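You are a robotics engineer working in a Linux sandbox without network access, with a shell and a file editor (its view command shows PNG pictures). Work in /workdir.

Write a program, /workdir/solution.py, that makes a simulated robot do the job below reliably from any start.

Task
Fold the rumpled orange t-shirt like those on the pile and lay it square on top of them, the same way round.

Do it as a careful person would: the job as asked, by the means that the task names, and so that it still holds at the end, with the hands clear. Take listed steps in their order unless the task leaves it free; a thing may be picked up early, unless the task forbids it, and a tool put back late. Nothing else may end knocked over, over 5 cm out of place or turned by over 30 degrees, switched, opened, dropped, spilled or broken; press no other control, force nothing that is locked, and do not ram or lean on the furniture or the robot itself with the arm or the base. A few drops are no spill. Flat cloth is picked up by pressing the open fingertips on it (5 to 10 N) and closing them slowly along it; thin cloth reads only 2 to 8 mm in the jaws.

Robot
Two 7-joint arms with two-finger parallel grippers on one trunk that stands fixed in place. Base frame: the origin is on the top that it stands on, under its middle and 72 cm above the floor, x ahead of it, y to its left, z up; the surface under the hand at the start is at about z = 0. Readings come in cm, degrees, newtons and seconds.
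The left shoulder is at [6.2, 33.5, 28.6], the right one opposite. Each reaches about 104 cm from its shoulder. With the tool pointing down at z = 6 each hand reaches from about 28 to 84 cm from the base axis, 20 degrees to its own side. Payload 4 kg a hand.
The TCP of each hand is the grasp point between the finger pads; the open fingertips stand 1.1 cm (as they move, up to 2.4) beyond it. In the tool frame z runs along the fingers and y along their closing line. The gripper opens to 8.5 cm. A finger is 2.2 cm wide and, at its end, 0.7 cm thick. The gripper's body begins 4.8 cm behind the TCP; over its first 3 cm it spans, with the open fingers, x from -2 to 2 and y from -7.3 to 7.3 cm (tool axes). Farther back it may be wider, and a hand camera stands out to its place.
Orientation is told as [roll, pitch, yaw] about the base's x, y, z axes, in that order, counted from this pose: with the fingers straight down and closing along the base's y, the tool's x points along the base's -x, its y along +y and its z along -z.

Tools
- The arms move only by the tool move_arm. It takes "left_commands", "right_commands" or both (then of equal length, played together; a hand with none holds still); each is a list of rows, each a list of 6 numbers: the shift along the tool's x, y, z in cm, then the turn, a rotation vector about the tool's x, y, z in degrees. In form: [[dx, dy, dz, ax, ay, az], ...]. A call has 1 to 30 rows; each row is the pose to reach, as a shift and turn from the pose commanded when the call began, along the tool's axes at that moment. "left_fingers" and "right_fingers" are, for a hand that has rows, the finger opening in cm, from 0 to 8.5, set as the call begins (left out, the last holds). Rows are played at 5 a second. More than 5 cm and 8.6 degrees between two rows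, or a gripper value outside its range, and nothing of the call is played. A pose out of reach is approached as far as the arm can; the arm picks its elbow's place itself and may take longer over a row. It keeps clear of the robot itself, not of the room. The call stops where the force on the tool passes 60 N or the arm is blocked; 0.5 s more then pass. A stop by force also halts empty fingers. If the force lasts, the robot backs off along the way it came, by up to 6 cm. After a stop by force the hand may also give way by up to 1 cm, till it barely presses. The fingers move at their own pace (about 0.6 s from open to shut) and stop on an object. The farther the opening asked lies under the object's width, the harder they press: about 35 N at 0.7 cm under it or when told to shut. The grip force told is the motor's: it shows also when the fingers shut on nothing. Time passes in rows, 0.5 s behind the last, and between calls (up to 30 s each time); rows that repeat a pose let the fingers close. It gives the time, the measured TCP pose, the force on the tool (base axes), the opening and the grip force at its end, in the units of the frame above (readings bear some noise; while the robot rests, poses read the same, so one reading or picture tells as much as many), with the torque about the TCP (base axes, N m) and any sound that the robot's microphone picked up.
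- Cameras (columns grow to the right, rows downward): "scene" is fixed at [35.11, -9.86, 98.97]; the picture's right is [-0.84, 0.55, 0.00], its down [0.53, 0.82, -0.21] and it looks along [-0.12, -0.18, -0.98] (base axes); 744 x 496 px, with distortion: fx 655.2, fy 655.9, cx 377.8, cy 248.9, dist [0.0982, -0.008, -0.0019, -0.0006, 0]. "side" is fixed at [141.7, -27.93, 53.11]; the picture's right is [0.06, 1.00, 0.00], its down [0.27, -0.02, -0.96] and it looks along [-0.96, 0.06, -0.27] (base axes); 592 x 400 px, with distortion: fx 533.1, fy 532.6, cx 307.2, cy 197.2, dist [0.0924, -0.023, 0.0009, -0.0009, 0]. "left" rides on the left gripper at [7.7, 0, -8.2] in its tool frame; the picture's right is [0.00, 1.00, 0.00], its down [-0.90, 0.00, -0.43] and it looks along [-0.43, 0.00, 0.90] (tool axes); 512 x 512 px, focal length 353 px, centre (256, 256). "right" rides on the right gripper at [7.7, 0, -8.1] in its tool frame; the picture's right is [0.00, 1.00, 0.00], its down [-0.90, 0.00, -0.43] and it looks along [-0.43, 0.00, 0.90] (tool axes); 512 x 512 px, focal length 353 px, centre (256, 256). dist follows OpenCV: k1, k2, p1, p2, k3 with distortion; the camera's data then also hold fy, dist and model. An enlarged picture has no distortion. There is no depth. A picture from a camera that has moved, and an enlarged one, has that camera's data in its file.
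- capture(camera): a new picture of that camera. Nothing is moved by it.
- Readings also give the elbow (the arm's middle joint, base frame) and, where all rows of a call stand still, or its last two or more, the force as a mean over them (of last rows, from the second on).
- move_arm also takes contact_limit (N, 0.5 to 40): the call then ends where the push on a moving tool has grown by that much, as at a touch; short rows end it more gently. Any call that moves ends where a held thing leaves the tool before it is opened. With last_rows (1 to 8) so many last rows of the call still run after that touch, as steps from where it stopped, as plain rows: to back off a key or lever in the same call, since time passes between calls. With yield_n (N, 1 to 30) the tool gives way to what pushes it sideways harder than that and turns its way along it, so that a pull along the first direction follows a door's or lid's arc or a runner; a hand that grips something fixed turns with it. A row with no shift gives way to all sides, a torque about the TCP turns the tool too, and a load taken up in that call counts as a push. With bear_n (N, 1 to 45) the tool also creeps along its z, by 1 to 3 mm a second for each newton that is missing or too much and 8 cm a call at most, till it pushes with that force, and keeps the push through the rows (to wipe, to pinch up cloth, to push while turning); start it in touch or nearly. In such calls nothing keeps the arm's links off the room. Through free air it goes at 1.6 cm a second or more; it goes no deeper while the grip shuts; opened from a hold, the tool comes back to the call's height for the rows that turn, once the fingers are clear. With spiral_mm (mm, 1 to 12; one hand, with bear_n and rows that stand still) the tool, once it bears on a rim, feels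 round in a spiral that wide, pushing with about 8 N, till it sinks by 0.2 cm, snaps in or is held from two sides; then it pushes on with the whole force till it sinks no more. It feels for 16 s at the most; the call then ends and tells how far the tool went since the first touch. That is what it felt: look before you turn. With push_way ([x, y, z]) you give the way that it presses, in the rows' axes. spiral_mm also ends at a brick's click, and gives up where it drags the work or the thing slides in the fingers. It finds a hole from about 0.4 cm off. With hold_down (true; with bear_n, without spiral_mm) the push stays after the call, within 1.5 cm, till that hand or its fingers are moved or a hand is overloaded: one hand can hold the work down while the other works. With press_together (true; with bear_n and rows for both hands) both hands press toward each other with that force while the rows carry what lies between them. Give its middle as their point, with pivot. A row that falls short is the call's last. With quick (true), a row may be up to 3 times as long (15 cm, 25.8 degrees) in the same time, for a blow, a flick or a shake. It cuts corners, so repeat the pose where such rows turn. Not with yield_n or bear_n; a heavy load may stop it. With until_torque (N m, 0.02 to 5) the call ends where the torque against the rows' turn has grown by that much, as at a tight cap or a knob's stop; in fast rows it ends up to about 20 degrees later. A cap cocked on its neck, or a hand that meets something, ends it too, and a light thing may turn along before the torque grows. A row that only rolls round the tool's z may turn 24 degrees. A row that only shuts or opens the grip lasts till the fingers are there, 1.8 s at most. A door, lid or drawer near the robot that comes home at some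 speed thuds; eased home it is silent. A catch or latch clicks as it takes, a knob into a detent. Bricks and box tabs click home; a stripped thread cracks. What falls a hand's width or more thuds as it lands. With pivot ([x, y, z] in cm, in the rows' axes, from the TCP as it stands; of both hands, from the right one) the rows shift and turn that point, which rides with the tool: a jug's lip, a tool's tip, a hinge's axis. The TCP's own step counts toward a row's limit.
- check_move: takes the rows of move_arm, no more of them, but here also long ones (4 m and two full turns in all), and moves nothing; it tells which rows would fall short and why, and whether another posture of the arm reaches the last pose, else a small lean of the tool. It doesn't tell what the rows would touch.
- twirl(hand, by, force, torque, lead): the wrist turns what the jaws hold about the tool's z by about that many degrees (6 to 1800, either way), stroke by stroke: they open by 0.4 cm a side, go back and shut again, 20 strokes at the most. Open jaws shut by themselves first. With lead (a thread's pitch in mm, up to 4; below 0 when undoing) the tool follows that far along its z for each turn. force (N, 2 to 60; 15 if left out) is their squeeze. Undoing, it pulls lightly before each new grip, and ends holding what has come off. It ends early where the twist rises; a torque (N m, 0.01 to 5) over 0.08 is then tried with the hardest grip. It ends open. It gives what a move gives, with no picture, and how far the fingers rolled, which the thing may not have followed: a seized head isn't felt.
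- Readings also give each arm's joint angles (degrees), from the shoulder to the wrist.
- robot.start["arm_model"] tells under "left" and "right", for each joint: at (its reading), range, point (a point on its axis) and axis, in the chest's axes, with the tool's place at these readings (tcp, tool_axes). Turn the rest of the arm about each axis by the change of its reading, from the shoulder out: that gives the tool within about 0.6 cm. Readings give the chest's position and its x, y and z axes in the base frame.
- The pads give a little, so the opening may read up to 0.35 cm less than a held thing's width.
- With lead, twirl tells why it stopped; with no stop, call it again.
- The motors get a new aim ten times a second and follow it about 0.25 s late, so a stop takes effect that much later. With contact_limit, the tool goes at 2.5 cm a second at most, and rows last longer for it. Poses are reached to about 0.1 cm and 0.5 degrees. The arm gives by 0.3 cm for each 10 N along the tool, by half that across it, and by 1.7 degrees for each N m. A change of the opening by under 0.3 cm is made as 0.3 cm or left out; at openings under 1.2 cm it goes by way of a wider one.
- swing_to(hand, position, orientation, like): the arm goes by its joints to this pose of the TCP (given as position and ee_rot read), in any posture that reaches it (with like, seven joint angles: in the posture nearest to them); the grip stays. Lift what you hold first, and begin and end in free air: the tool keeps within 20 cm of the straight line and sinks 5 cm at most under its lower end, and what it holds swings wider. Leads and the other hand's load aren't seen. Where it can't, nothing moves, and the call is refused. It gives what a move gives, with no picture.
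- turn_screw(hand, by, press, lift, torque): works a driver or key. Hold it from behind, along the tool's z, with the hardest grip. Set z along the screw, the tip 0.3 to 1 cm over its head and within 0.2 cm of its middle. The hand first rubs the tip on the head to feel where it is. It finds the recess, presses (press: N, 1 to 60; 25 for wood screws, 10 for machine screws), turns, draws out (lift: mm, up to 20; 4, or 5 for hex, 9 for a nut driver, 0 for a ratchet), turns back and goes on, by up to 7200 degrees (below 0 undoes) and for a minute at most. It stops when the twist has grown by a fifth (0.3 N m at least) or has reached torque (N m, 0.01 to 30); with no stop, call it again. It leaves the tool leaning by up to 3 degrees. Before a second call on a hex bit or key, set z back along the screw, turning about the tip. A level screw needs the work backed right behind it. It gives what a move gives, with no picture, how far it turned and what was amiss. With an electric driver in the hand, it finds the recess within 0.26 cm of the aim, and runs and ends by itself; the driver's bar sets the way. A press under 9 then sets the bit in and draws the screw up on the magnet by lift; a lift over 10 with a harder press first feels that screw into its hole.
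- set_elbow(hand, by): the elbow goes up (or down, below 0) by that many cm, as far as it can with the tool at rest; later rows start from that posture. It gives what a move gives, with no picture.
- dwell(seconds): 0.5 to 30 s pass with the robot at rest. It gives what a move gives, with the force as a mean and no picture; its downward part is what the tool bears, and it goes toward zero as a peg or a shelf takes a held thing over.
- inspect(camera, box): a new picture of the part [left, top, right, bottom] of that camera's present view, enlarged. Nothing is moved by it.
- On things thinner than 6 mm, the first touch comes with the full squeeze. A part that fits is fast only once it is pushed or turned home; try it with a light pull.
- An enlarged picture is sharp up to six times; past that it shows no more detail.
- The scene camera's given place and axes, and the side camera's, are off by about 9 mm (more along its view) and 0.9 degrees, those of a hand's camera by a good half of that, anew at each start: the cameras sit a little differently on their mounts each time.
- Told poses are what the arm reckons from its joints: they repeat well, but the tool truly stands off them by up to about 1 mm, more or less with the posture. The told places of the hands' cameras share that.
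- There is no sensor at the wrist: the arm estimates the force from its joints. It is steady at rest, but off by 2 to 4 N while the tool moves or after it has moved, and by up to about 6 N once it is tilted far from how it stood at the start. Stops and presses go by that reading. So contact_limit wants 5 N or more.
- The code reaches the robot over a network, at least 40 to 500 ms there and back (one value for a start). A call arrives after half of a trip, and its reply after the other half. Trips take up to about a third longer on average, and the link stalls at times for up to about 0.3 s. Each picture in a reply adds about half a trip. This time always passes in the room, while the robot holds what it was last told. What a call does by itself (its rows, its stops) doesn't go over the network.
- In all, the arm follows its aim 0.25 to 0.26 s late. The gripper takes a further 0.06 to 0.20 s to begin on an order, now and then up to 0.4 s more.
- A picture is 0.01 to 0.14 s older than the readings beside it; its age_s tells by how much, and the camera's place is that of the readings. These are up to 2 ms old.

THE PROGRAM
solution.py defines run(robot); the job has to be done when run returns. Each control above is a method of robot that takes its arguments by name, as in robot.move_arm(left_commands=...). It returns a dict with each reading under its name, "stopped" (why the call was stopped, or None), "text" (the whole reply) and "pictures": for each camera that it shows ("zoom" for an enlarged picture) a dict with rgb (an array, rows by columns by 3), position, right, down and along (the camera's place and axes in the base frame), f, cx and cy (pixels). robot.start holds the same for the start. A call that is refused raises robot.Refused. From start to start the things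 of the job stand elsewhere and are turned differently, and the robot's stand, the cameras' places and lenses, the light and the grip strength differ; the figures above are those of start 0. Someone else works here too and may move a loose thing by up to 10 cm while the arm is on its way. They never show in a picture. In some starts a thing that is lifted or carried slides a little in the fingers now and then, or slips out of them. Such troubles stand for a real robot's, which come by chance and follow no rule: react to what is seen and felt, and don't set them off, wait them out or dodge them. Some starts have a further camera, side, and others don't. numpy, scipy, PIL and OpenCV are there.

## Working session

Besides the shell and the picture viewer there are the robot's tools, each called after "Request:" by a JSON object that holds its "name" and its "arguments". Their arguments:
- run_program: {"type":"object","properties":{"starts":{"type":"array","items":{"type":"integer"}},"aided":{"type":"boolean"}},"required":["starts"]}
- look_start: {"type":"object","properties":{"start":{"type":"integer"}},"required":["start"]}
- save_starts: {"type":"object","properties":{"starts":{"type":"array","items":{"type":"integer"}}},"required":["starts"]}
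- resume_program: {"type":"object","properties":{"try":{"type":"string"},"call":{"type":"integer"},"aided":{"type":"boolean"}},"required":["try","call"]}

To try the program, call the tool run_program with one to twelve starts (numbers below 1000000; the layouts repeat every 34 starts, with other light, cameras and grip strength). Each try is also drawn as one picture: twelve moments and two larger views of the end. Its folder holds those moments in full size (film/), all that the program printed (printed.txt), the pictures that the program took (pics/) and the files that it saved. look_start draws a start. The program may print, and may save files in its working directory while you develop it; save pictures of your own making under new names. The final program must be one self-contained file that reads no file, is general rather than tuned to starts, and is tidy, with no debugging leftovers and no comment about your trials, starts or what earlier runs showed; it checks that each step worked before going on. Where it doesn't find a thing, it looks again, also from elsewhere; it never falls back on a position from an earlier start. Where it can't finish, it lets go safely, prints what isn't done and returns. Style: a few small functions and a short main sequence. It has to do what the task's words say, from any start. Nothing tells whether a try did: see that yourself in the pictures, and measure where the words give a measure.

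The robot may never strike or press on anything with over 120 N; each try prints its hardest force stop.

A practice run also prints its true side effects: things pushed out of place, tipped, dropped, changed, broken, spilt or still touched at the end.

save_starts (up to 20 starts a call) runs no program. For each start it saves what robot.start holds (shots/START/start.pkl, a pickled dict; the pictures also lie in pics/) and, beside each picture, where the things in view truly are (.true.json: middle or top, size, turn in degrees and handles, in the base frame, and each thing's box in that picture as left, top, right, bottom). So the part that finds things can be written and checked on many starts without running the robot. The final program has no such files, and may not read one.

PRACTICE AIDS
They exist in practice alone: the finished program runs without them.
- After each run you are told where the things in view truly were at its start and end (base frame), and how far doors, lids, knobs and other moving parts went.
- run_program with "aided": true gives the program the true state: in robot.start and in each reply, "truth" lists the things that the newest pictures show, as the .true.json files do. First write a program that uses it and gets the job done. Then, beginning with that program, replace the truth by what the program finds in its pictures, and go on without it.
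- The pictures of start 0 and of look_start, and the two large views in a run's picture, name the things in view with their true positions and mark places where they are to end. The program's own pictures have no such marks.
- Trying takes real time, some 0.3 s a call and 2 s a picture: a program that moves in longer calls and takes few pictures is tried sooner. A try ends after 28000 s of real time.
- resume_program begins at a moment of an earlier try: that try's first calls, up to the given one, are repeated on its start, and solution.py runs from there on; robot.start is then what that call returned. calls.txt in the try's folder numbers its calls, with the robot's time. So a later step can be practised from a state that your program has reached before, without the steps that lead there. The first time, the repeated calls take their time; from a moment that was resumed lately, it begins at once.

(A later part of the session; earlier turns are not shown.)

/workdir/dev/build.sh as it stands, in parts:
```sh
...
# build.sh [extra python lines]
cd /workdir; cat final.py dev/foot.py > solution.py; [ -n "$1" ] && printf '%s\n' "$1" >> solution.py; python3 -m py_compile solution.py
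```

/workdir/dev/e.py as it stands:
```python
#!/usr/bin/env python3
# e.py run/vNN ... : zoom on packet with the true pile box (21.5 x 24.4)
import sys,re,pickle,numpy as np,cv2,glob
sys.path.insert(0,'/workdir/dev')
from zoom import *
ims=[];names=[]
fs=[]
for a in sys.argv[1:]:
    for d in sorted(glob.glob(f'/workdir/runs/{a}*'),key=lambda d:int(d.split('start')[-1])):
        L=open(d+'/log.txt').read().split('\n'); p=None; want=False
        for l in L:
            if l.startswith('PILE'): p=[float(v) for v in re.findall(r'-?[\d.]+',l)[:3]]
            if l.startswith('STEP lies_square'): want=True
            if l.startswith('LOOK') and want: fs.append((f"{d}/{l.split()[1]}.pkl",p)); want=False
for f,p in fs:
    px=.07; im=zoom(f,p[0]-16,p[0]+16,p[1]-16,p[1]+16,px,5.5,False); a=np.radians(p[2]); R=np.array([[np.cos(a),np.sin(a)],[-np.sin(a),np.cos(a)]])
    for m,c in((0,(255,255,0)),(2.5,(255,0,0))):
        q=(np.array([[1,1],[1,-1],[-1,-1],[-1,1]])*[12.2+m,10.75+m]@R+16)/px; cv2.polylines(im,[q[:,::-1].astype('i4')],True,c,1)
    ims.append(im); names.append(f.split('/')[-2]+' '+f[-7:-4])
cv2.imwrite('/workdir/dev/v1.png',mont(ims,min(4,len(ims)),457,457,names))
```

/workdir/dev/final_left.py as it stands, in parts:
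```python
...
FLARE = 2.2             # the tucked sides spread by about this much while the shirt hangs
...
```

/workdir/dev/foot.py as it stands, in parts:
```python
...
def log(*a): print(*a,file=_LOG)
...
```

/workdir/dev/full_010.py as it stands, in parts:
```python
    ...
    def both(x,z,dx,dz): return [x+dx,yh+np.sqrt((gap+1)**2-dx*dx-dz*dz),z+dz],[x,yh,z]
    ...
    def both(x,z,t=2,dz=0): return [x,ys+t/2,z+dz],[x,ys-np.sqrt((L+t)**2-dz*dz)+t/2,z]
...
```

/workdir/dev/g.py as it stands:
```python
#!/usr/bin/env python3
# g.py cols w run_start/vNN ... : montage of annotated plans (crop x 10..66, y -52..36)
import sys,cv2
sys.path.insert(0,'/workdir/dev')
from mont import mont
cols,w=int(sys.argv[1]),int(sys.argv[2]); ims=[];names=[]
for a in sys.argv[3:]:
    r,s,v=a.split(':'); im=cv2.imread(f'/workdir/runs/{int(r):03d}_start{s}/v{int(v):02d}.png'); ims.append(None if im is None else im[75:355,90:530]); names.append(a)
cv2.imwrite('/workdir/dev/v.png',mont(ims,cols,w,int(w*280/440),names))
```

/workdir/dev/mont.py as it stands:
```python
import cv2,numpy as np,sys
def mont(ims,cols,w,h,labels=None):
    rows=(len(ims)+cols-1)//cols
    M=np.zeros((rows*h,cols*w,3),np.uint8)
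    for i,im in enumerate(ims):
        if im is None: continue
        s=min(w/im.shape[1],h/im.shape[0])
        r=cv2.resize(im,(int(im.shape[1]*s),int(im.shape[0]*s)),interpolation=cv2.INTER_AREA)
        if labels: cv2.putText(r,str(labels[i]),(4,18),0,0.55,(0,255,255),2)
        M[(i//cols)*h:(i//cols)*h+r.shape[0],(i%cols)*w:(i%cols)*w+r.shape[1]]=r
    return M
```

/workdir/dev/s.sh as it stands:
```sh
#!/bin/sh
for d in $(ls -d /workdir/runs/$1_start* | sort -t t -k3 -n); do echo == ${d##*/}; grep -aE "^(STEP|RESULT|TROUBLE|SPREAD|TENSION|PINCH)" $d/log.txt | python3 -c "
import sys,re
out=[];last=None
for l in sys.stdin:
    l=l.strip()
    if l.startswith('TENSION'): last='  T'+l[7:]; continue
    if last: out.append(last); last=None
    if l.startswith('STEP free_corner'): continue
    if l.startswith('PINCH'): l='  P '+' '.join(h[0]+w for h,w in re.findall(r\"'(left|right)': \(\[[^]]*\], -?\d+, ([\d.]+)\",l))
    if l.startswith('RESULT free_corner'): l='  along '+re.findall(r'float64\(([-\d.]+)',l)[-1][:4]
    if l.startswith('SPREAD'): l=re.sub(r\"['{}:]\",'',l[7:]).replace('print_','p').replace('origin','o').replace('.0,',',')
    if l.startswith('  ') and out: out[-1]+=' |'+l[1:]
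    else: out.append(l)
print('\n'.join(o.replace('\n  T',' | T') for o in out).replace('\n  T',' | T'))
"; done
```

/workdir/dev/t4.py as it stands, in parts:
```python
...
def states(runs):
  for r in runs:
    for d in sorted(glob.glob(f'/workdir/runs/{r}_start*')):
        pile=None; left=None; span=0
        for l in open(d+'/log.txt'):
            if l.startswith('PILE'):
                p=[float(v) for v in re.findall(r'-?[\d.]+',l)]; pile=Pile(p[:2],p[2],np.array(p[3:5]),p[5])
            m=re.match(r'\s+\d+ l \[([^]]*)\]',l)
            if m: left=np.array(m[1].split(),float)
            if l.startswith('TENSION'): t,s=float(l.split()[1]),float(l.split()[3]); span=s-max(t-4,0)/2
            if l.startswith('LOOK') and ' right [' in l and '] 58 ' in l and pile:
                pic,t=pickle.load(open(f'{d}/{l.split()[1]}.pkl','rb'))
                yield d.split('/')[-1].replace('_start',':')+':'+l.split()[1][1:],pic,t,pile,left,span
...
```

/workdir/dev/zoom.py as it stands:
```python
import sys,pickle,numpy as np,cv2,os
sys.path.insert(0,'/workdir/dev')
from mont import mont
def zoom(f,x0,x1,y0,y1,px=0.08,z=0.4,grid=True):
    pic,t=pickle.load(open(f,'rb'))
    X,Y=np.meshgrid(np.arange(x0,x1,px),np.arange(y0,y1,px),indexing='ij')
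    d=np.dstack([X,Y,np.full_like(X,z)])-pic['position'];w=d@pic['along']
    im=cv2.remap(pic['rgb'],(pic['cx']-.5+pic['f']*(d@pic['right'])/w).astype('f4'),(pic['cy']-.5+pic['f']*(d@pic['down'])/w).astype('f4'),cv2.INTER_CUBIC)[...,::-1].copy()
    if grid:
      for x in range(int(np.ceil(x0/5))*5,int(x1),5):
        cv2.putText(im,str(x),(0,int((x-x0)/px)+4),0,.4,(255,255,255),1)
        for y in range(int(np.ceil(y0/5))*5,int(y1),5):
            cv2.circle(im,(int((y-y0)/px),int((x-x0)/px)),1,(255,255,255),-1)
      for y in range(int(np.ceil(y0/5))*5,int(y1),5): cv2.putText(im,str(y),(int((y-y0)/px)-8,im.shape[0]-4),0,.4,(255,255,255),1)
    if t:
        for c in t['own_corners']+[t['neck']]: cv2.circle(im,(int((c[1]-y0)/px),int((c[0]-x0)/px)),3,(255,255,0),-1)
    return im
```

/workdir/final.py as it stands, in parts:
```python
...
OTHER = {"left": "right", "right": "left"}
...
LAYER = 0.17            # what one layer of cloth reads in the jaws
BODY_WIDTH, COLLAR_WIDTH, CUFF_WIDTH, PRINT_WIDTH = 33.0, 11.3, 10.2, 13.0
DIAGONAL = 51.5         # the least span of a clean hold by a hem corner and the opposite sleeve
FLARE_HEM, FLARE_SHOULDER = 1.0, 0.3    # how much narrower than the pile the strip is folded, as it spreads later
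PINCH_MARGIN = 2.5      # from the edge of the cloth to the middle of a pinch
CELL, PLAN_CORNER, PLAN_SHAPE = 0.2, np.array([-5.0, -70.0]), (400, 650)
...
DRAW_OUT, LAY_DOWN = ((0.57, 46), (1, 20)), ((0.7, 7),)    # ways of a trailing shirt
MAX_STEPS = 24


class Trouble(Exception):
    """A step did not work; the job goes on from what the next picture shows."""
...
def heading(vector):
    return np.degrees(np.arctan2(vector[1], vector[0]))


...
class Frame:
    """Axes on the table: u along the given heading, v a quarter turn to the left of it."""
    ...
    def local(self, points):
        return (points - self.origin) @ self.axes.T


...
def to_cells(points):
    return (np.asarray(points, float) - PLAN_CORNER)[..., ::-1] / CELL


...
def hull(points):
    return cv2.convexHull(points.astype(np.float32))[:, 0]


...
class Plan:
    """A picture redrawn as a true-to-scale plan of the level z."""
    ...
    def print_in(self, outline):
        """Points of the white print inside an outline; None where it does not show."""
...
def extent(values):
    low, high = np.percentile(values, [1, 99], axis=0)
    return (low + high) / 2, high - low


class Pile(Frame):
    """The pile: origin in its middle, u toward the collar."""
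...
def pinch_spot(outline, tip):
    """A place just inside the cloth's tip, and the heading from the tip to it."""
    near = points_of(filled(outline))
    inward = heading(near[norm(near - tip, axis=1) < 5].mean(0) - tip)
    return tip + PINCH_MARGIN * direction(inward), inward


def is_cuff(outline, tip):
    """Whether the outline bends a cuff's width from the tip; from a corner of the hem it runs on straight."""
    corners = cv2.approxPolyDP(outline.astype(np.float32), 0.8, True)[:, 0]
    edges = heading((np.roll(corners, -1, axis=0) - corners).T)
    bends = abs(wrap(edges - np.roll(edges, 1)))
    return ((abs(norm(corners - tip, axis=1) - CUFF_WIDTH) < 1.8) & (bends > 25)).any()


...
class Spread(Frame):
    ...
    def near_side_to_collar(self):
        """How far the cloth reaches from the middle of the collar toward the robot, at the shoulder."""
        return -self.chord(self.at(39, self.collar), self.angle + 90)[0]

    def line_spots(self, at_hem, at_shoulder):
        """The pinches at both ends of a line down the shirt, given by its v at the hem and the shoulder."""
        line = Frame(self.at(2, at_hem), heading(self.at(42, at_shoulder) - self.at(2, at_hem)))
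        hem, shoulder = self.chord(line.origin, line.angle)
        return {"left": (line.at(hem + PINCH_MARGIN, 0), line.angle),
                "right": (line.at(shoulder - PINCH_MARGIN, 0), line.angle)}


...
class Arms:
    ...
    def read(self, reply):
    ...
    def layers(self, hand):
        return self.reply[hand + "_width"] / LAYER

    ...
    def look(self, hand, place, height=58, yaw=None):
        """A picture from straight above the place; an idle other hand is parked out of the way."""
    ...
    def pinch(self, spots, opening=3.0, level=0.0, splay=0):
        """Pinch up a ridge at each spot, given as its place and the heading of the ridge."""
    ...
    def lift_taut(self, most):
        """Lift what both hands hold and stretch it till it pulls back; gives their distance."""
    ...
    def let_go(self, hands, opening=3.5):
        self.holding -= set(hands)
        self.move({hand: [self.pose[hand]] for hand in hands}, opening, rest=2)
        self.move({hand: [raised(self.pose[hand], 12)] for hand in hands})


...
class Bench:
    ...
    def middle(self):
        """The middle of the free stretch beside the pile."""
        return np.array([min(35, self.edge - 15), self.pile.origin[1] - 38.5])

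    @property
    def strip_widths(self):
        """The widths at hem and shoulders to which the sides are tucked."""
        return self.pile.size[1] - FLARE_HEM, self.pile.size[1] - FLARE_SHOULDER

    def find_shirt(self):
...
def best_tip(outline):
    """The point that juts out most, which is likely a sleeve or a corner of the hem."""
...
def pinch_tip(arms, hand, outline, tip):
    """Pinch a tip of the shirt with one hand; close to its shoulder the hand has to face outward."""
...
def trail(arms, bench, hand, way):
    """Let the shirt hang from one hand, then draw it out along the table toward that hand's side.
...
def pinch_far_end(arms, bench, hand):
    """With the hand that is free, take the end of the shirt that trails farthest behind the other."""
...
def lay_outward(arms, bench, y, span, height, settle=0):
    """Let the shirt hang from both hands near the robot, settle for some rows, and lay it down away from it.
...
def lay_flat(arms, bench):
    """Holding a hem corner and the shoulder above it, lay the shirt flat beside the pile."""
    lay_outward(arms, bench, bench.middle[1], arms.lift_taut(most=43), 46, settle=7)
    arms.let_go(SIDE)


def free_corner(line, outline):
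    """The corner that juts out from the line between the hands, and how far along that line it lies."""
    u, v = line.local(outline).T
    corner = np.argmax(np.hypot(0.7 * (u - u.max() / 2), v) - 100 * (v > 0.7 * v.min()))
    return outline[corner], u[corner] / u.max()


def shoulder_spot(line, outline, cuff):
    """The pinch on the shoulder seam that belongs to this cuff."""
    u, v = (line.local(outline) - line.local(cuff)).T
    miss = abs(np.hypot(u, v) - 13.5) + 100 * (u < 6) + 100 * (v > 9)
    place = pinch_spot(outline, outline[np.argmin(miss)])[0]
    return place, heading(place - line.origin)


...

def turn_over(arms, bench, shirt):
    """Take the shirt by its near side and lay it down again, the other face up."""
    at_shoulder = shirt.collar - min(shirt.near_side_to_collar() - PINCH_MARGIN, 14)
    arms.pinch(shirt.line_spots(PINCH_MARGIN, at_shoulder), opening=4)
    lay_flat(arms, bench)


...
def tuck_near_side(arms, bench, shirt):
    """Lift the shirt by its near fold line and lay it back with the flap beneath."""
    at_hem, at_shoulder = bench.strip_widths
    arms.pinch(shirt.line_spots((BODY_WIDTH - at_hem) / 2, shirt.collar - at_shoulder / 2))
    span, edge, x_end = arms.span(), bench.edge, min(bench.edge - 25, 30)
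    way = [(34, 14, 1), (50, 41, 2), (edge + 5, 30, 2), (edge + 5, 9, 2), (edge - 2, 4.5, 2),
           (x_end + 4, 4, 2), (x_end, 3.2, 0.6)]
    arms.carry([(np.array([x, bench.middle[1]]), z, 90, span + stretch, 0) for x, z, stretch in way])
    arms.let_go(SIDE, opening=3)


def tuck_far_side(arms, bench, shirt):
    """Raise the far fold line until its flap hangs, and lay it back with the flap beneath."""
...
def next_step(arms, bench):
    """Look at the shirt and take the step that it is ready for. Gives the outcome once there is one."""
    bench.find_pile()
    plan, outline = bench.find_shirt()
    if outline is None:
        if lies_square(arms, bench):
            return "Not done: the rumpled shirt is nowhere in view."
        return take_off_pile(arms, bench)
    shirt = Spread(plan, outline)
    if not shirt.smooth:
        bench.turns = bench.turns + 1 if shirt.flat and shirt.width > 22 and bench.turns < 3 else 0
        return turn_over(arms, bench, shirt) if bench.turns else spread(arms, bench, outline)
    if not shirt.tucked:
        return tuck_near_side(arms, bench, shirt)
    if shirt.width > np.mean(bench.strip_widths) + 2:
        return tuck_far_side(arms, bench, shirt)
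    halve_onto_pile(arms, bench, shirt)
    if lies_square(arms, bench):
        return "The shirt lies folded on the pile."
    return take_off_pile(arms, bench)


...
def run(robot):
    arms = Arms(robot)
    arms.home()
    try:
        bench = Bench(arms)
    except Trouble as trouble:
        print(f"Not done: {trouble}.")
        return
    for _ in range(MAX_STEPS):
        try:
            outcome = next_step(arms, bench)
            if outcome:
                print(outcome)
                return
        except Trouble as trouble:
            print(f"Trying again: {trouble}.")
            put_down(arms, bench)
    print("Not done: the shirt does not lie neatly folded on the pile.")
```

```bash
cd /workdir && dev/s.sh 023 | cut -c1-420; python3 dev/e.py 023
```

```text
== 023_start0
o [14.8, -8.3], angle -69, flat 0, smooth 0, width 4.9, length 18.7, waver 2.4, collar 19.3
STEP spread call 16 | P r0.48 | P l0.4 | T 4.2 span 47.9 0.4 0.52 | along 0.12 | P l0.36 | P r0.4 | T 1.3 span 58.1 0.36 0.4 | along 0.73 | P r0.28 | P l0.4 | T 1.9 span 58.1 0.4 0.28 | along 0.26 | P r0.32
STEP lay_flat call 94 | T 2.6 span 43.1 0.4 0.32
o [27.7, 14.9], angle -89.5, flat 1, smooth 0, width 31.6, length 45.7, waver 0.1, collar 18.3
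STEP turn_over call 106 | P l0.36 r0.44
STEP lay_flat call 110 | T 4.0 span 42.8 0.36 0.44
o [27.4, 15.1], angle -86.2, flat 1, smooth 1, width 30.1, length 45.6, waver 0.3, pat [30.2, 15.6], psize [13.6, 12.5], collar 16.2, tucked 0.0
STEP tuck_near_side call 120 | P l0.4 r0.28
o [29.2, 16.5], angle -88.9, flat 1, smooth 1, width 28, length 47.1, waver 0.2, pat [31, 9.0], psize [13.8, 12.6], collar 8.6, tucked 1.0
STEP tuck_far_side call 134 | P l0.36 r0.36
o [30, 16.0], angle -88.2, flat 1, smooth 1, width 20.6, length 46.6, waver 0.2, pat [30.9, 10.1], psize [14.2, 12.7], collar 10, tucked 1.0
STEP halve_onto_pile call 145 | P l0.64 r0.68
STEP lies_square call 153
RESULT lies_square True
STEP take_off_pile call 155 | P l0.52
o [39.1, 13.6], angle -126.3, flat 0, smooth 0, width 15.2, length 21.1, waver 4, pat [4.1, -1.0], psize [10.5, 9.1], collar 4.5, tucked 1.0
== 023_start2
o [16.7, -9.1], angle -64.6, flat 0, smooth 0, width 5.3, length 19.3, waver 2.5, collar 16.9
STEP spread call 14 | P r0.4 | P l0.32 | T 4.7 span 48.3 0.32 0.4 | along 0.25 | P r0.32 | P l0.43 | T 4.2 span 49.6 0.43 0.32 | along 0.27 | P r0.36 | P l0.48 | T 5.4 span 52.0 0.48 0.36 | along 0.26 | P r0.4 | P l0.24 | T 4.7 span 51.9 0.24 0.4 | along 0.08
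TROUBLE spread the shirt does not fall open
STEP put_down call 120
o [42.6, 15.2], angle -77.9, flat 0, smooth 0, width 11.5, length 31.2, waver 2.7, collar 14.1
STEP spread call 131 | P r0.43 | P l0.4 | T 4.5 span 52.7 0.4 0.43 | along 0.31 | P r0.36
STEP lay_flat call 159 | T 4.3 span 41.5 0.43 0.36
o [39.8, 14.5], angle -111.9, flat 1, smooth 0, width 28.8, length 42.3, waver 0.4, pat [24.9, 14.4], psize [15.5, 11.1], collar 20.2, tucked 0.0
STEP turn_over call 170 | P l0.4 r0.43
STEP lay_flat call 174 | T 5.9 span 42.7 0.4 0.43
o [26.3, 15.4], angle -86.6, flat 1, smooth 0, width 30.8, length 46, waver 0.4, collar 15.3
STEP turn_over call 184 | P l0.4 r0.36
STEP lay_flat call 188
== 023_start5
o [15.8, -7.4], angle -61.3, flat 0, smooth 0, width 11.6, length 19.9, waver 3.1, collar 15.7
STEP spread call 15 | P r0.45 | P l0.45 | T 4.2 span 46.2 0.45 0.38 | along 0.06 | P r0.38 | P l0.45 | T 4.7 span 56.3 0.45 0.35 | along 0.30 | P r0.35
STEP lay_flat call 72 | T 5.3 span 42.8 0.48 0.35
o [28.7, 9.2], angle -98.6, flat 1, smooth 1, width 29, length 45.4, waver 0.1, pat [28.8, 15.8], psize [14.1, 12.8], collar 18.1, tucked 0.0
STEP tuck_near_side call 84 | P l0.38 r0.35
o [26.9, 11.4], angle -88, flat 1, smooth 1, width 26.3, length 47.2, waver 0.3, pat [30.6, 9.4], psize [13.7, 13.0], collar 8, tucked 1.0
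STEP tuck_far_side call 98 | P l0.35 r0.35
o [28.5, 10.9], angle -87.3, flat 1, smooth 1, width 19.5, length 47, waver 0.3, pat [30.7, 10.1], psize [14.2, 12.6], collar 8.5, tucked 1.0
STEP halve_onto_pile call 109 | P l0.7 r0.8
STEP lies_square call 117
RESULT lies_square True
STEP take_off_pile call 119 | P l0.8
o [30.1, 15.9], angle -100.4, flat 0, smooth 0, width 15.8, length 31.9, waver 2.1, pat [7.9, 7.3], psize [13.6, 11.7], collar 8.5, tucked 1.0
== 023_start7
o [22.6, 5.6], angle -90, flat 0, smooth 0.0
STEP spread call 16 | P r0.43 | P l0.4 | T 4.0 span 49.7 0.4 0.43 | along 0.38 | P r0.43 | P l0.4 | T 4.7 span 52.5 0.4 0.4 | along 0.20 | P l0.43 | P r0.37 | T 5.2 span 53.0 0.4 0.37 | along 0.19 | P r0.56
STEP lay_flat call 94 | T 5.3 span 32.2 0.4 0.56
o [15.9, -7.5], angle -43.3, flat 0, smooth 0.0
STEP spread call 108 | P r0.68 | P l0.43 | T 4.1 span 49.0 0.43 0.59 | along 0.68 | P r0.43 | P l0.47 | T 4.1 span 52.1 0.47 0.43 | along 0.16 | P l0.37
== 023_start12
o [6.9, -9.5], angle -49.9, flat 0, smooth 0, width 12.3, length 19.5, waver 3.9, collar 13.1
STEP spread call 18 | P r0.36 | P l0.52 | T 5.6 span 46.5 0.52 0.36 | along 0.13 | P r0.32 | P l0.36 | T 4.1 span 54.6 0.36 0.32 | along 0.38 | P r0.36
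STEP lay_flat call 76 | T 5.2 span 42.5 0.36 0.41
o [22.7, 12.5], angle -90.8, flat 1, smooth 1, width 27.1, length 45.4, waver 0.2, pat [29.3, 15.6], psize [13.3, 11.8], collar 18.6, tucked 0.0
STEP tuck_near_side call 89 | P l0.36 r0.36
o [22.2, 16.5], angle -89.5, flat 1, smooth 1, width 26.6, length 47.4, waver 0.2, pat [30.8, 8.8], psize [14.1, 13.2], collar 8.4, tucked 1.0
STEP tuck_far_side call 103 | P l0.36 r0.36
o [23.3, 16.2], angle -89.2, flat 1, smooth 1, width 19.9, length 47.2, waver 0.2, pat [31.1, 9.7], psize [14.5, 13.0], collar 9.9, tucked 1.0
STEP halve_onto_pile call 114 | P l0.8 r0.64
STEP lies_square call 122
RESULT lies_square True
STEP take_off_pile call 127 | P l0.76
o [31.8, 18.2], angle -105, flat 0, smooth 0, width 15.2, length 25.1, waver 3.1, pat [6.8, 2.5], psize [10, 8.0], collar 8, tucked 1.0
== 023_start25
o [13.9, -11.0], angle -63.8, flat 0, smooth 0, width 5.6, length 19.1, waver 2.6, collar 17.1
STEP spread call 16 | P r0.44 | P l0.4 | T 4.1 span 47.6 0.4 0.44 | along 0.34 | P r0.44 | P l0.47 | T 4.6 span 55.2 0.47 0.4 | along 0.94 | P r0.44 | P l0.36 | T 4.7 span 53.8 0.36 0.21 | along 0.75 | P r0.4 | P l0.36 | T 6.2 span 55.5 0.36 0.4 | along 0.20
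TROUBLE spread the shirt does not fall open
STEP put_down call 118
o [51.5, 17.8], angle -109.6, flat 0, smooth 0, width 14.3, length 32.9, waver 2, collar 14.7
STEP spread call 129 | P r0.32 | P l0.4 | T 4.2 span 53.7 0.4 0.32 | along 0.37 | P r0.36
STEP lay_flat call 158 | T 4.8 span 42.8 0.4 0.36
o [28.3, 13.2], angle -88.9, flat 1, smooth 0, width 28.7, length 44.4, waver 0.4, pat [27.7, 15.3], psize [14.2, 12.3], collar 17.1, tucked 0.0
STEP turn_over call 170 | P l0.36 r0.32
STEP lay_flat call 174 | T 4.6 span 42.1 0.36 0.32
o [27.6, 15.1], angle -85.9, flat 1, smooth 0, width 30.9, length 46.1, waver 0.5, collar 13.7
STEP turn_over call 187 | P l4.08 r3.95
```

View /workdir/dev/v1.png

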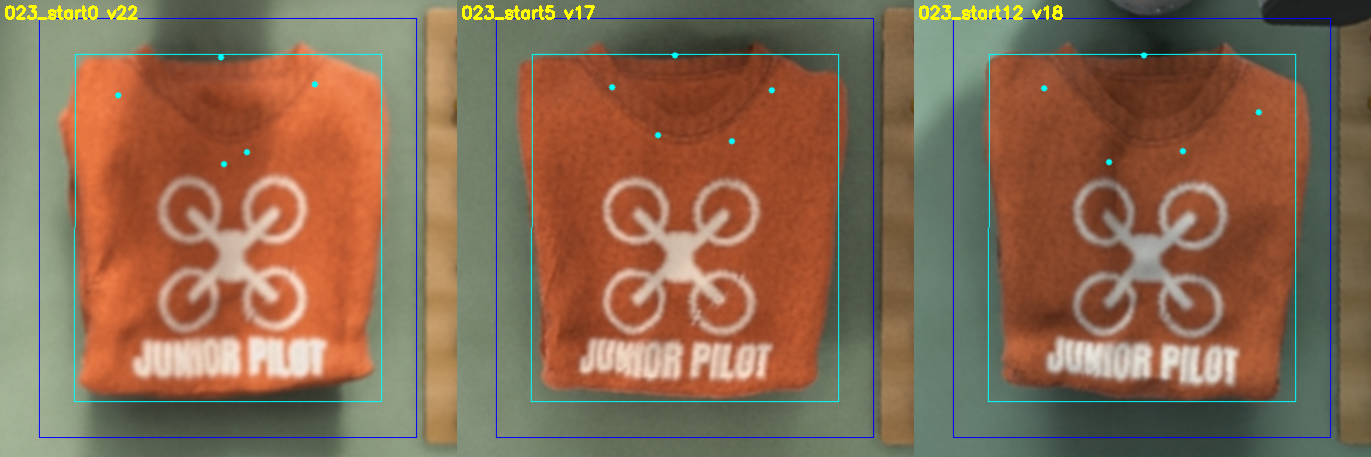

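```bash
cd /workdir && python3 dev/t4.py 023
```

```text
023:0:09 span 47.8 left H1 tip S2 1.1 along 0.13 [  5.9 -19.1] [(13.4, -35), (12.0, -60)]
023:0:11 span 58.1 left S2 tip S3 1.8 along 0.73 [ 42.1 -30.4] [(10.5, 56), (24.5, 46)]
023:0:13 span 58.1 left H1 tip S2 1.2 along 0.26 [ 14.4 -29.9] [(23.2, 41), (1.9, 54)]
023:12:09 span 45.7 left H1 tip S2 0.6 along 0.13 [  6.4 -15.5] [(13.4, -32), (10.4, -52)]
023:12:11 span 54.6 left H0 tip S3 0.4 along 0.39 [ 19.7 -24.7] [(23.5, 42), (1.4, 43)]
023:2:08 span 47.9 left H1 tip S2 0.9 along 0.26 [ 13.4 -26. ] [(10.5, 10), (10.7, 68)]
023:2:10 span 49.5 left H0 tip S3 0.9 along 0.27 [ 14.2 -31.1] [(7.4, 10), (1.3, 48)]
023:2:12 span 51.3 left H1 tip S2 1.2 along 0.27 [ 13.7 -31.7] [(10.4, 14), (9.9, 65)]
023:2:14 span 51.5 left S3 tip S3 7.3 along 0.09 [ 4.6 -8.2] [(3.6, 19), (12.4, 57)]
023:2:19 span 52.5 left H0 tip S3 1.1 along 0.32 [ 17.5 -29.2] [(24.4, 41), (10.2, 68)]
023:25:09 span 47.6 left H1 tip S2 1.3 along 0.34 [ 17.7 -29.2] [(12.7, 13), (10.3, 60)]
023:25:11 span 54.9 left S3 tip H1 5.0 along 0.95 [ 42.8 -24.9] [(22.3, -90), (17.3, 12)]
023:25:13 span 53.4 left S3 tip S2 0.5 along 0.75 [ 39.1 -25.4] [(9.6, 52), (1.6, 22)]
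023:25:15 span 54.4 left H0 tip H1 3.7 along 0.21 [10.4 -8.5] [(11.8, -20), (15.4, 85)]
023:25:20 span 53.6 left H0 tip S3 0.9 along 0.38 [ 18.7 -28. ] [(23.8, 44), (9.2, 56)]
023:5:08 span 46.1 left H1 tip S2 1.7 along 0.07 [  3.3 -15.4] [(13.4, -37), (10.6, -69)]
023:5:10 span 55.9 left H0 tip S3 1.1 along 0.31 [ 16.4 -29. ] [(2.5, 31), (9.5, 61)]
023:7:09 span 49.7 left H1 tip S2 0.6 along 0.38 [ 20.1 -26.7] [(10.7, 14), (9.6, 60)]
023:7:11 span 52.1 left S3 tip H0 5.2 along 0.20 [ 10.3 -25.3] [(4.9, 14), (19.5, -83)]
023:7:13 span 52.4 left H0 tip S3 0.7 along 0.19 [  8.9 -23.8] [(3.2, 31), (9.3, 55)]
023:7:17 span 49.0 left S2 tip S3 1.3 along 0.68 [ 34.7 -20.1] [(11.0, -35), (10.3, 9)]
023:7:19 span 52.1 left S2 tip H1 2.3 along 0.17 [  8.3 -27.9] [(19.2, 13), (23.4, -71)]
```

View /workdir/dev/v.png

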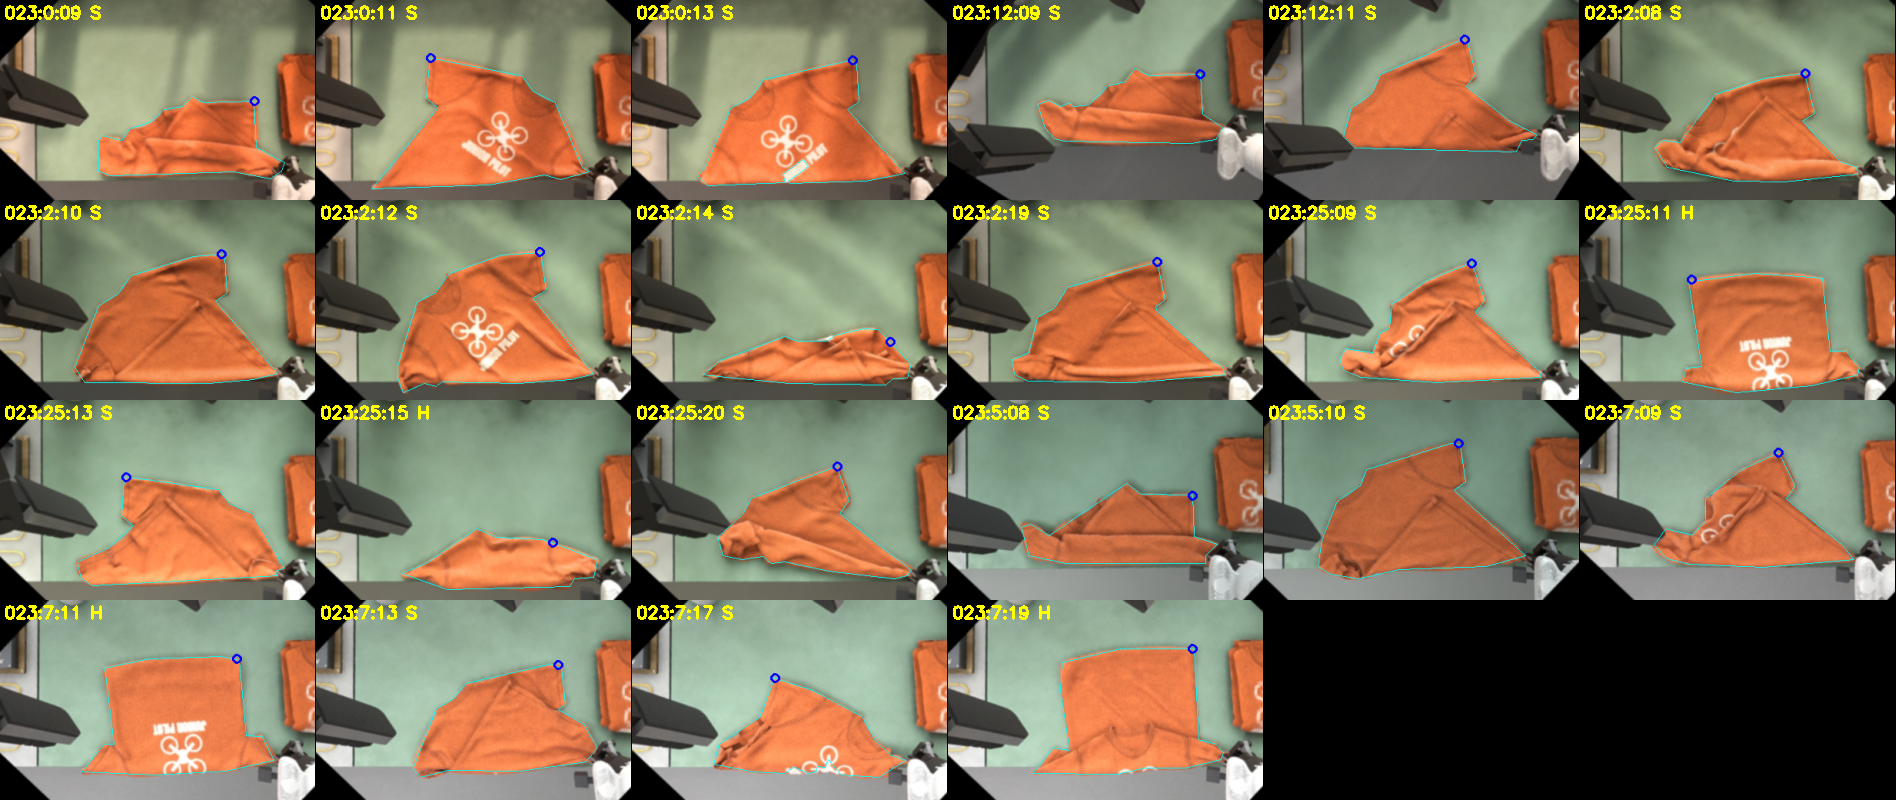

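```bash
cd /workdir && python3 dev/g.py 4 470 23:2:13 23:2:14 23:25:14 23:25:15 23:2:19 23:2:21 23:2:23 23:25:22 23:5:10 23:5:12 23:12:11 23:12:13 23:0:13 23:0:15 23:0:17 23:25:24; grep -a -A22 "STEP lay_flat call 159" runs/023_start2/log.txt | cut -c1-170
```

```text
STEP lay_flat call 159
    160 l [55. 20. 24.] F [-1.1, -1.4, -1.2] w 0.4 n 7 t387 r17 [  3  31 -19  78  10  71  67] 
    160 r [31.8 -9.8 24. ] F [0.5, 0.1, -0.8] w 0.36 n 7 t387 r17 [ 23  11 -22 108   5  61   3] 
TENSION 1.1 span 37.8 0.4 0.36
    161 l [55.9 20.9 24. ] F [-0.6, -3.4, -0.2] w 0.43 n 3 t388 r9 [  2  32 -19  76  10  72  68] 
    161 r [ 31.  -10.8  24. ] F [2.8, 1.6, -0.3] w 0.36 n 3 t388 r9 [ 22   9 -22 110   4  61   5] 
TENSION 3.0 span 40.3 0.43 0.36
    162 l [56.4 21.3 24. ] F [-2.5, -3.8, -0.1] w 0.43 n 3 t390 r8 [  1  32 -19  76  10  72  69] 
    162 r [ 30.6 -11.2  24. ] F [3.4, 2.5, 1.3] w 0.36 n 3 t390 r8 [ 21   8 -22 111   3  60   5] 
TENSION 4.3 span 41.5 0.43 0.36
    163 l [53.6 14.4  6.6] F [-2.6, -3.3, -0.5] w 0.43 n 30 t396 r49 [ 12  44 -14  90  13  47  20] 
    163 r [ 53.5 -26.9   6.5] F [-1.6, 1.6, 0.3] w 0.36 n 30 t396 r49 [ 3 40 -5 98  4 42 78] 
    164 l [55.2 14.4  4. ] F [-0.3, -4.1, -1.0] w 0.43 n 2 t397 r9 [ 12  47 -13  88  14  45  20] 
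    164 r [ 55.1 -26.9   4. ] F [-0.4, 1.8, 0.9] w 0.36 n 2 t397 r9 [ 3 44 -4 95  5 40 78] 
    165 l [55.1 14.6  4. ] F [-0.7, -0.7, -0.7] w 3.52 n 3 t399 r11 [ 12  47 -13  88  14  45  20] 
    165 r [ 55.1 -26.9   4. ] F [-0.4, -0.9, 0.7] w 3.48 n 3 t399 r11 [ 3 43 -4 96  5 40 78] 
    166 l [55.1 14.6 15.9] F [0.3, -0.7, -1.1] w 3.52 n 3 t400 r7 [ 11  37 -16  82  11  61  23] 
    166 r [ 55. -27.  16.] F [1.1, -0.5, 0.4] w 3.48 n 3 t400 r7 [ 2 33 -6 89  4 56 79] 
    167 l [34.2 34.5 47.3] F [-1.4, -1.0, -2.0] w 8.52 n 19 t404 r6 [-23 -13   4  93 -22  91  68] 
    167 r [ 30.  -63.8  42.1] F [-0.5, 1.4, 0.2] w 8.52 n 19 t404 r6 [-27  10  32  74  -5  95   6] 
LOOK v20 call 168 left [36.8 32.3] 58 ([[57.1, 14.5, 1.3], [40.1, 14.6, 1.0], [32.8, -20.1, 0.1], [47.2, -21.3, 0.6]], [43.9, -31.8, 0.2], 0.67, 3.1) ([37.0, 32.3, 3.1], 
PILE [36.8 32.3] 180.0 [23.2 21. ] top 2.93 edge 57.6 lens [-3.   4.5]
    169 l [34.7  0.3 47.3] F [-1.6, 1.0, -2.1] w 8.52 n 9 t407 r2 [-11   0 -59  81   0  73   1] 
```

View /workdir/dev/v.png

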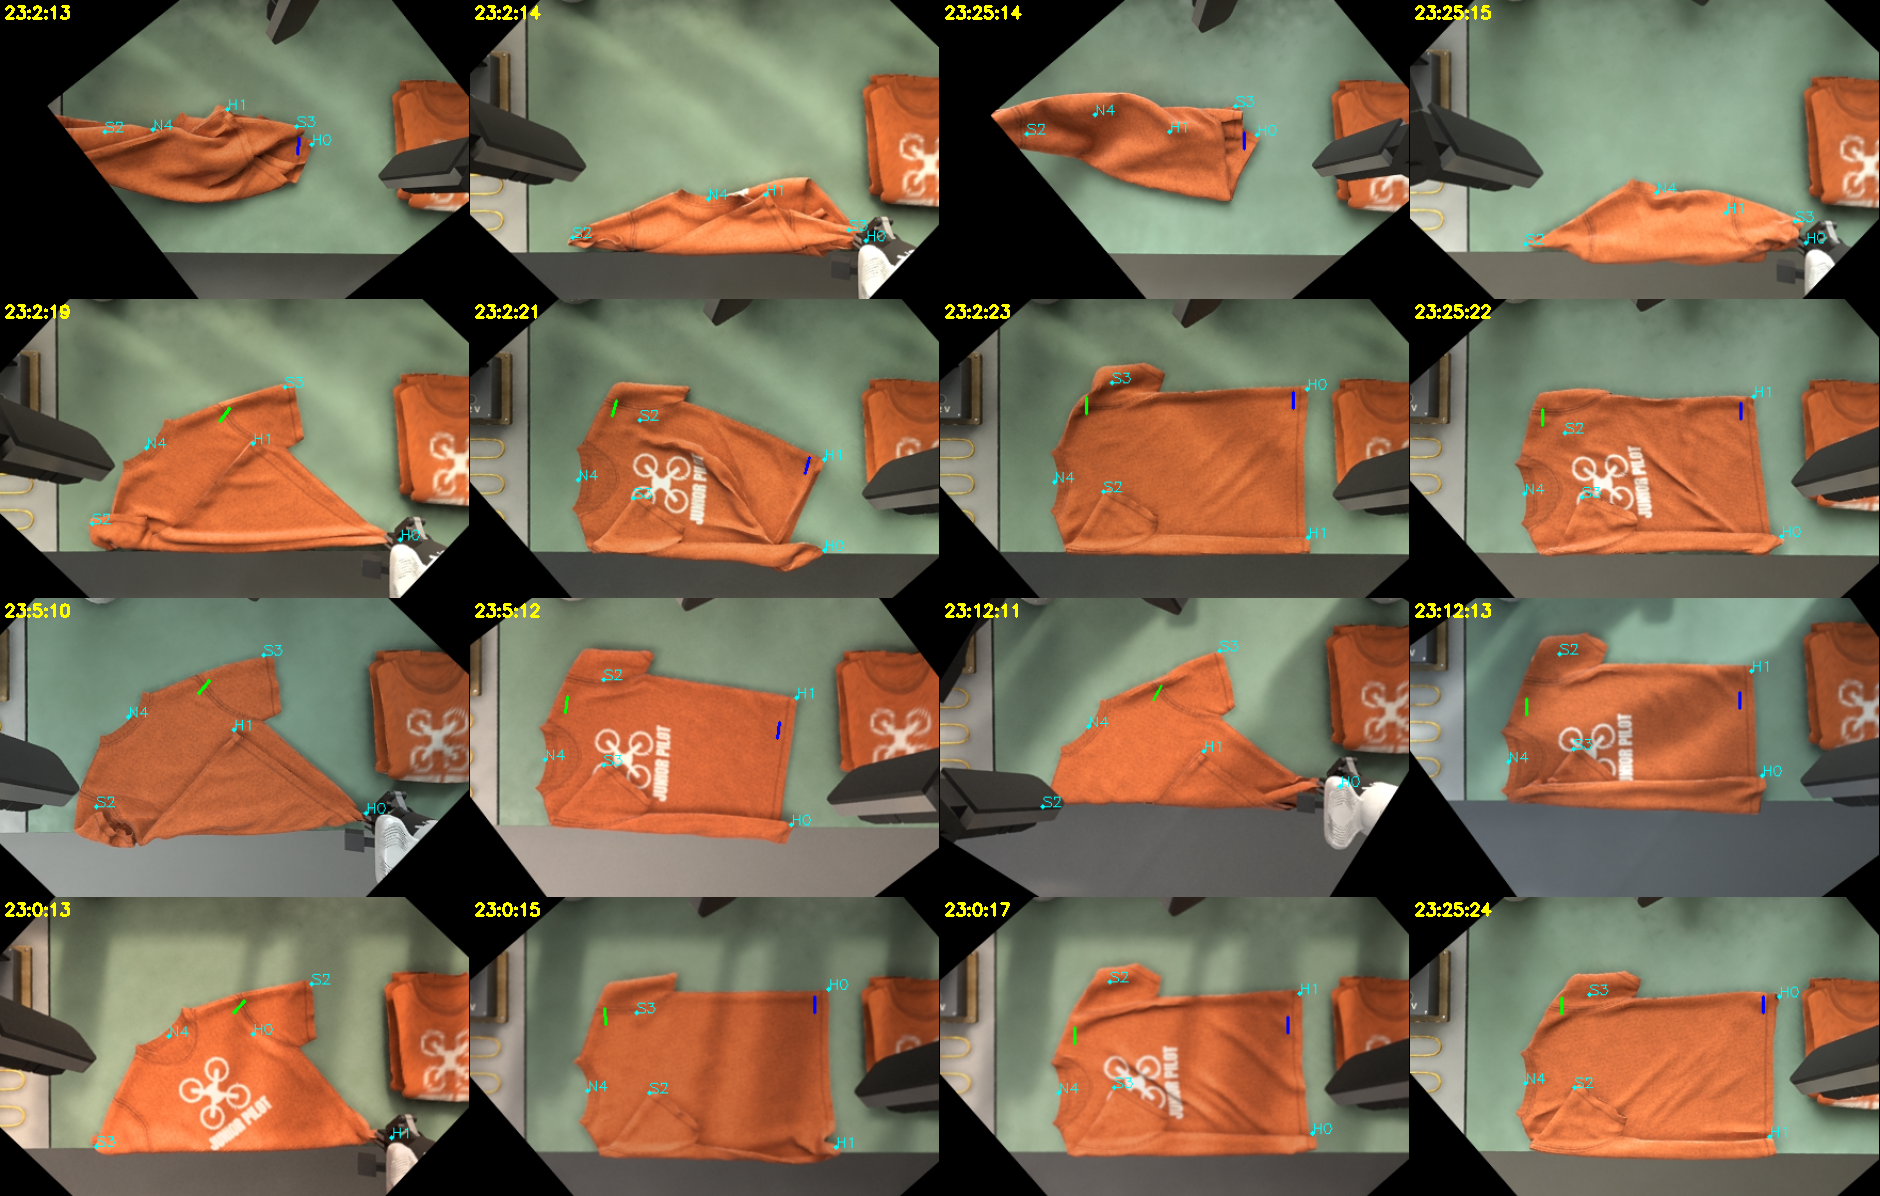

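```bash
cd /workdir && cp final.py dev/final_023.py && python3 - <<'EOF'
s=open('final.py').read()
def rep(a,b):
    global s
    assert s.count(a)==1,(s.count(a),a)
    s=s.replace(a,b)
a=s.index("def shoulder_spot("); b=s.index("def turn_over(")
s=s[:a]+'''def sleeve_edge(line, outline, cuff, distance):
    """The point of a sleeve's upper edge at that distance from the cuff, whose own edge runs toward the line."""
    return outline[np.argmin(line.local(outline)[:, 1] + 10 * abs(norm(outline - cuff, axis=1) - distance))]


def lay_by_two_corners(arms, bench, hand):
    """Hung from the corner in this hand, the shirt trails the opposite one; lay it down by both.
    The left hand keeps its hold. Gives the line between the hands and the shirt's new outline."""
    trail(arms, bench, hand, DRAW_OUT)
    pinch_far_end(arms, bench, OTHER[hand])
    span = arms.lift_taut(most=58)
    y = bench.middle[1] + 26 - span / 2
    lay_outward(arms, bench, y, span, 42)
    arms.let_go(["right"], opening=5)
    outlines = Plan(arms.look("right", [bench.middle[0] + 1, y])).outlines(without=bench.pile)
    if not outlines:
        raise Trouble("the shirt is not in view")
    return Frame(arms.pose["left"], -90), outlines[0]


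def spread(arms, bench, outline):
    """From any state of the shirt to the shirt lying flat. Each lay by two corners shows a third. Once that
    is a cuff near the left hand, this hand holds the hem, and the right one takes the shoulder above it."""
    tip = best_tip(outline)
    cuff = is_cuff(outline, tip)
    for _ in range(5):
        hand = "right" if tip[1] < (25 if cuff else -30) else "left"
        pinch_tip(arms, hand, outline, tip)
        line, outline = lay_by_two_corners(arms, bench, hand)
        tip, along = free_corner(line, outline)
        cuff = is_cuff(outline, tip)
        if cuff and along < 0.5 and line.local(tip)[1] < -22:
            shoulder = pinch_spot(outline, sleeve_edge(line, outline, tip, SLEEVE_LENGTH))[0]
            arms.pinch({"right": (shoulder, heading(shoulder - line.origin))}, opening=4.5)
            if arms.layers("right") < 3:
                return lay_flat(arms, bench)
        arms.let_go(sorted(arms.holding), opening=5)
        if cuff:
            tip = sleeve_edge(line, outline, tip, SLEEVE_LENGTH / 2)
    raise Trouble("the shirt does not fall open")


'''+s[b:]
rep("BODY_WIDTH, COLLAR_WIDTH, CUFF_WIDTH, PRINT_WIDTH = 33.0, 11.3, 10.2, 13.0","BODY_WIDTH, COLLAR_WIDTH, CUFF_WIDTH, PRINT_WIDTH, SLEEVE_LENGTH = 33.0, 11.3, 10.4, 13.0, 13.5")
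rep("- CUFF_WIDTH) < 1.8)","- CUFF_WIDTH) < 2)")
rep("DIAGONAL = 51.5         # the least span of a clean hold by a hem corner and the opposite sleeve\n","")
rep("FLARE_HEM, FLARE_SHOULDER = 1.0, 0.3    # how much narrower than the pile the strip is folded, as it spreads later\n","FLARE = 0.9             # how much narrower than the pile the strip is folded, as it widens when it is halved\n")
rep('''    def strip_widths(self):
        """The widths at hem and shoulders to which the sides are tucked."""
        return self.pile.size[1] - FLARE_HEM, self.pile.size[1] - FLARE_SHOULDER
''','''    def strip_width(self):
        """The width to which the sides are tucked."""
        return self.pile.size[1] - FLARE
''')
rep('''    at_hem, at_shoulder = bench.strip_widths
    arms.pinch(shirt.line_spots((BODY_WIDTH - at_hem) / 2, shirt.collar - at_shoulder / 2))
''','''    arms.pinch(shirt.line_spots((BODY_WIDTH - bench.strip_width) / 2, shirt.collar - bench.strip_width / 2))
''')
rep('''    at_hem, at_shoulder = bench.strip_widths
    excess = shirt.near_side_to_collar() - at_shoulder / 2
    arms.pinch(shirt.line_spots(at_hem, shirt.collar + (at_shoulder - excess) / 2))
''','''    width = bench.strip_width
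    excess = shirt.near_side_to_collar() - width / 2
    arms.pinch(shirt.line_spots(width, shirt.collar + (width - excess) / 2))
''')
rep('''    if shirt.width > np.mean(bench.strip_widths) + 2:
        return tuck_far_side(arms, bench, shirt)
''','''    if shirt.width > bench.strip_width + 2:
        return tuck_far_side(arms, bench, shirt)
    if shirt.width < bench.strip_width - 2 or abs(shirt.print_at[1] - shirt.width / 2) > 1.5:
        return spread(arms, bench, outline)
''')
rep("MAX_STEPS = 24\n","TIME_LIMIT = 1500       # seconds, after which no further step is begun\n")
rep("    for _ in range(MAX_STEPS):\n",'    while arms.reply["clock"] < TIME_LIMIT:\n')
open('final.py','w').write(s)
EOF
cat > dev/t6.py <<'EOF'
import sys; sys.path.insert(0,'/workdir/dev')
from t4 import *
ims=[];names=[]
for name,pic,t,pile,left,span in states(['022','023']):
    plan=Plan(pic); o=plan.outlines(without=pile)[0]; line=Frame(left,-90); tip,al=free_corner(line,o)
    cu=is_cuff(o,tip); go=cu and al<.5 and line.local(tip)[1]<-22
    im=plan.rgb[...,::-1].astype('u1').copy()
    if cu:
        for d,c in((6.75,(255,0,0)),(13.5,(0,255,0)))[:1+go]:
            cv2.circle(im,tuple(to_cells(pinch_spot(o,sleeve_edge(line,o,tip,d))[0]).astype(int).tolist()),5,c,2)
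    ims.append(im[75:335,90:500]); names.append(name+(' GO' if go else ' cuff' if cu else ' hem'))
cv2.imwrite('/workdir/dev/v.png',mont(ims,7,272,172,names))
for r,v in(('022_start9',17),('022_start16',17),('023_start0',22),('023_start5',17),('023_start12',18)):
    L=[l for l in open(f'/workdir/runs/{r}/log.txt') if l.startswith(('PILE','STEP halve'))]; l=L[[x[0] for x in L].index('S')-1]
    p=[float(v) for v in re.findall(r'-?[\d.]+',l)]; pile=Pile(p[:2],p[2],np.array(p[3:5]),p[5])
    plan=Plan(pickle.load(open(f'/workdir/runs/{r}/v{v}.pkl','rb'))[0],pile.top+2); o=hull(min(plan.outlines(),key=lambda f:norm(f.mean(0)-pile.origin)))
    loc=pile.local(o); print(r,p,extent(pile.local(plan.print_in(o))),loc.max(0)-pile.size/2,-loc.min(0)-pile.size/2)
EOF
python3 dev/t6.py
```

```text
022_start9 [36.8, 22.3, 180.0, 22.8, 21.0, 3.56, 58.2, 0.4, -1.5] (array([-3.2, -0.6]), array([13.7, 12.7])) [ 1.  -0.2] [ 0.  -0.4]
022_start16 [27.1, 32.1, 180.0, 23.0, 21.0, 4.56, 48.3, 0.4, -1.0] (array([-4.7,  0.6]), array([14., 13.])) [ 1.  -0.6] [1.  0.4]
023_start0 [36.9, 32.2, 180.0, 23.0, 20.8, 3.41, 57.9, 0.7, -0.3] (array([-3.5, -0.2]), array([13.6, 12.4])) [1.2 1.2] [0.4 0.6]
023_start5 [31.9, 27.3, 180.0, 23.4, 21.0, 3.6, 52.7, 1.5, 0.2] (array([-3.6,  0.8]), array([13.4, 12.2])) [1. 1.] [-0.   0.6]
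023_start12 [26.7, 32.4, 180.0, 23.0, 20.8, 3.78, 47.4, 0.2, 4.8] (array([-3.8, -0. ]), array([13.8, 12.4])) [1.  0.4] [0.2 1. ]
```

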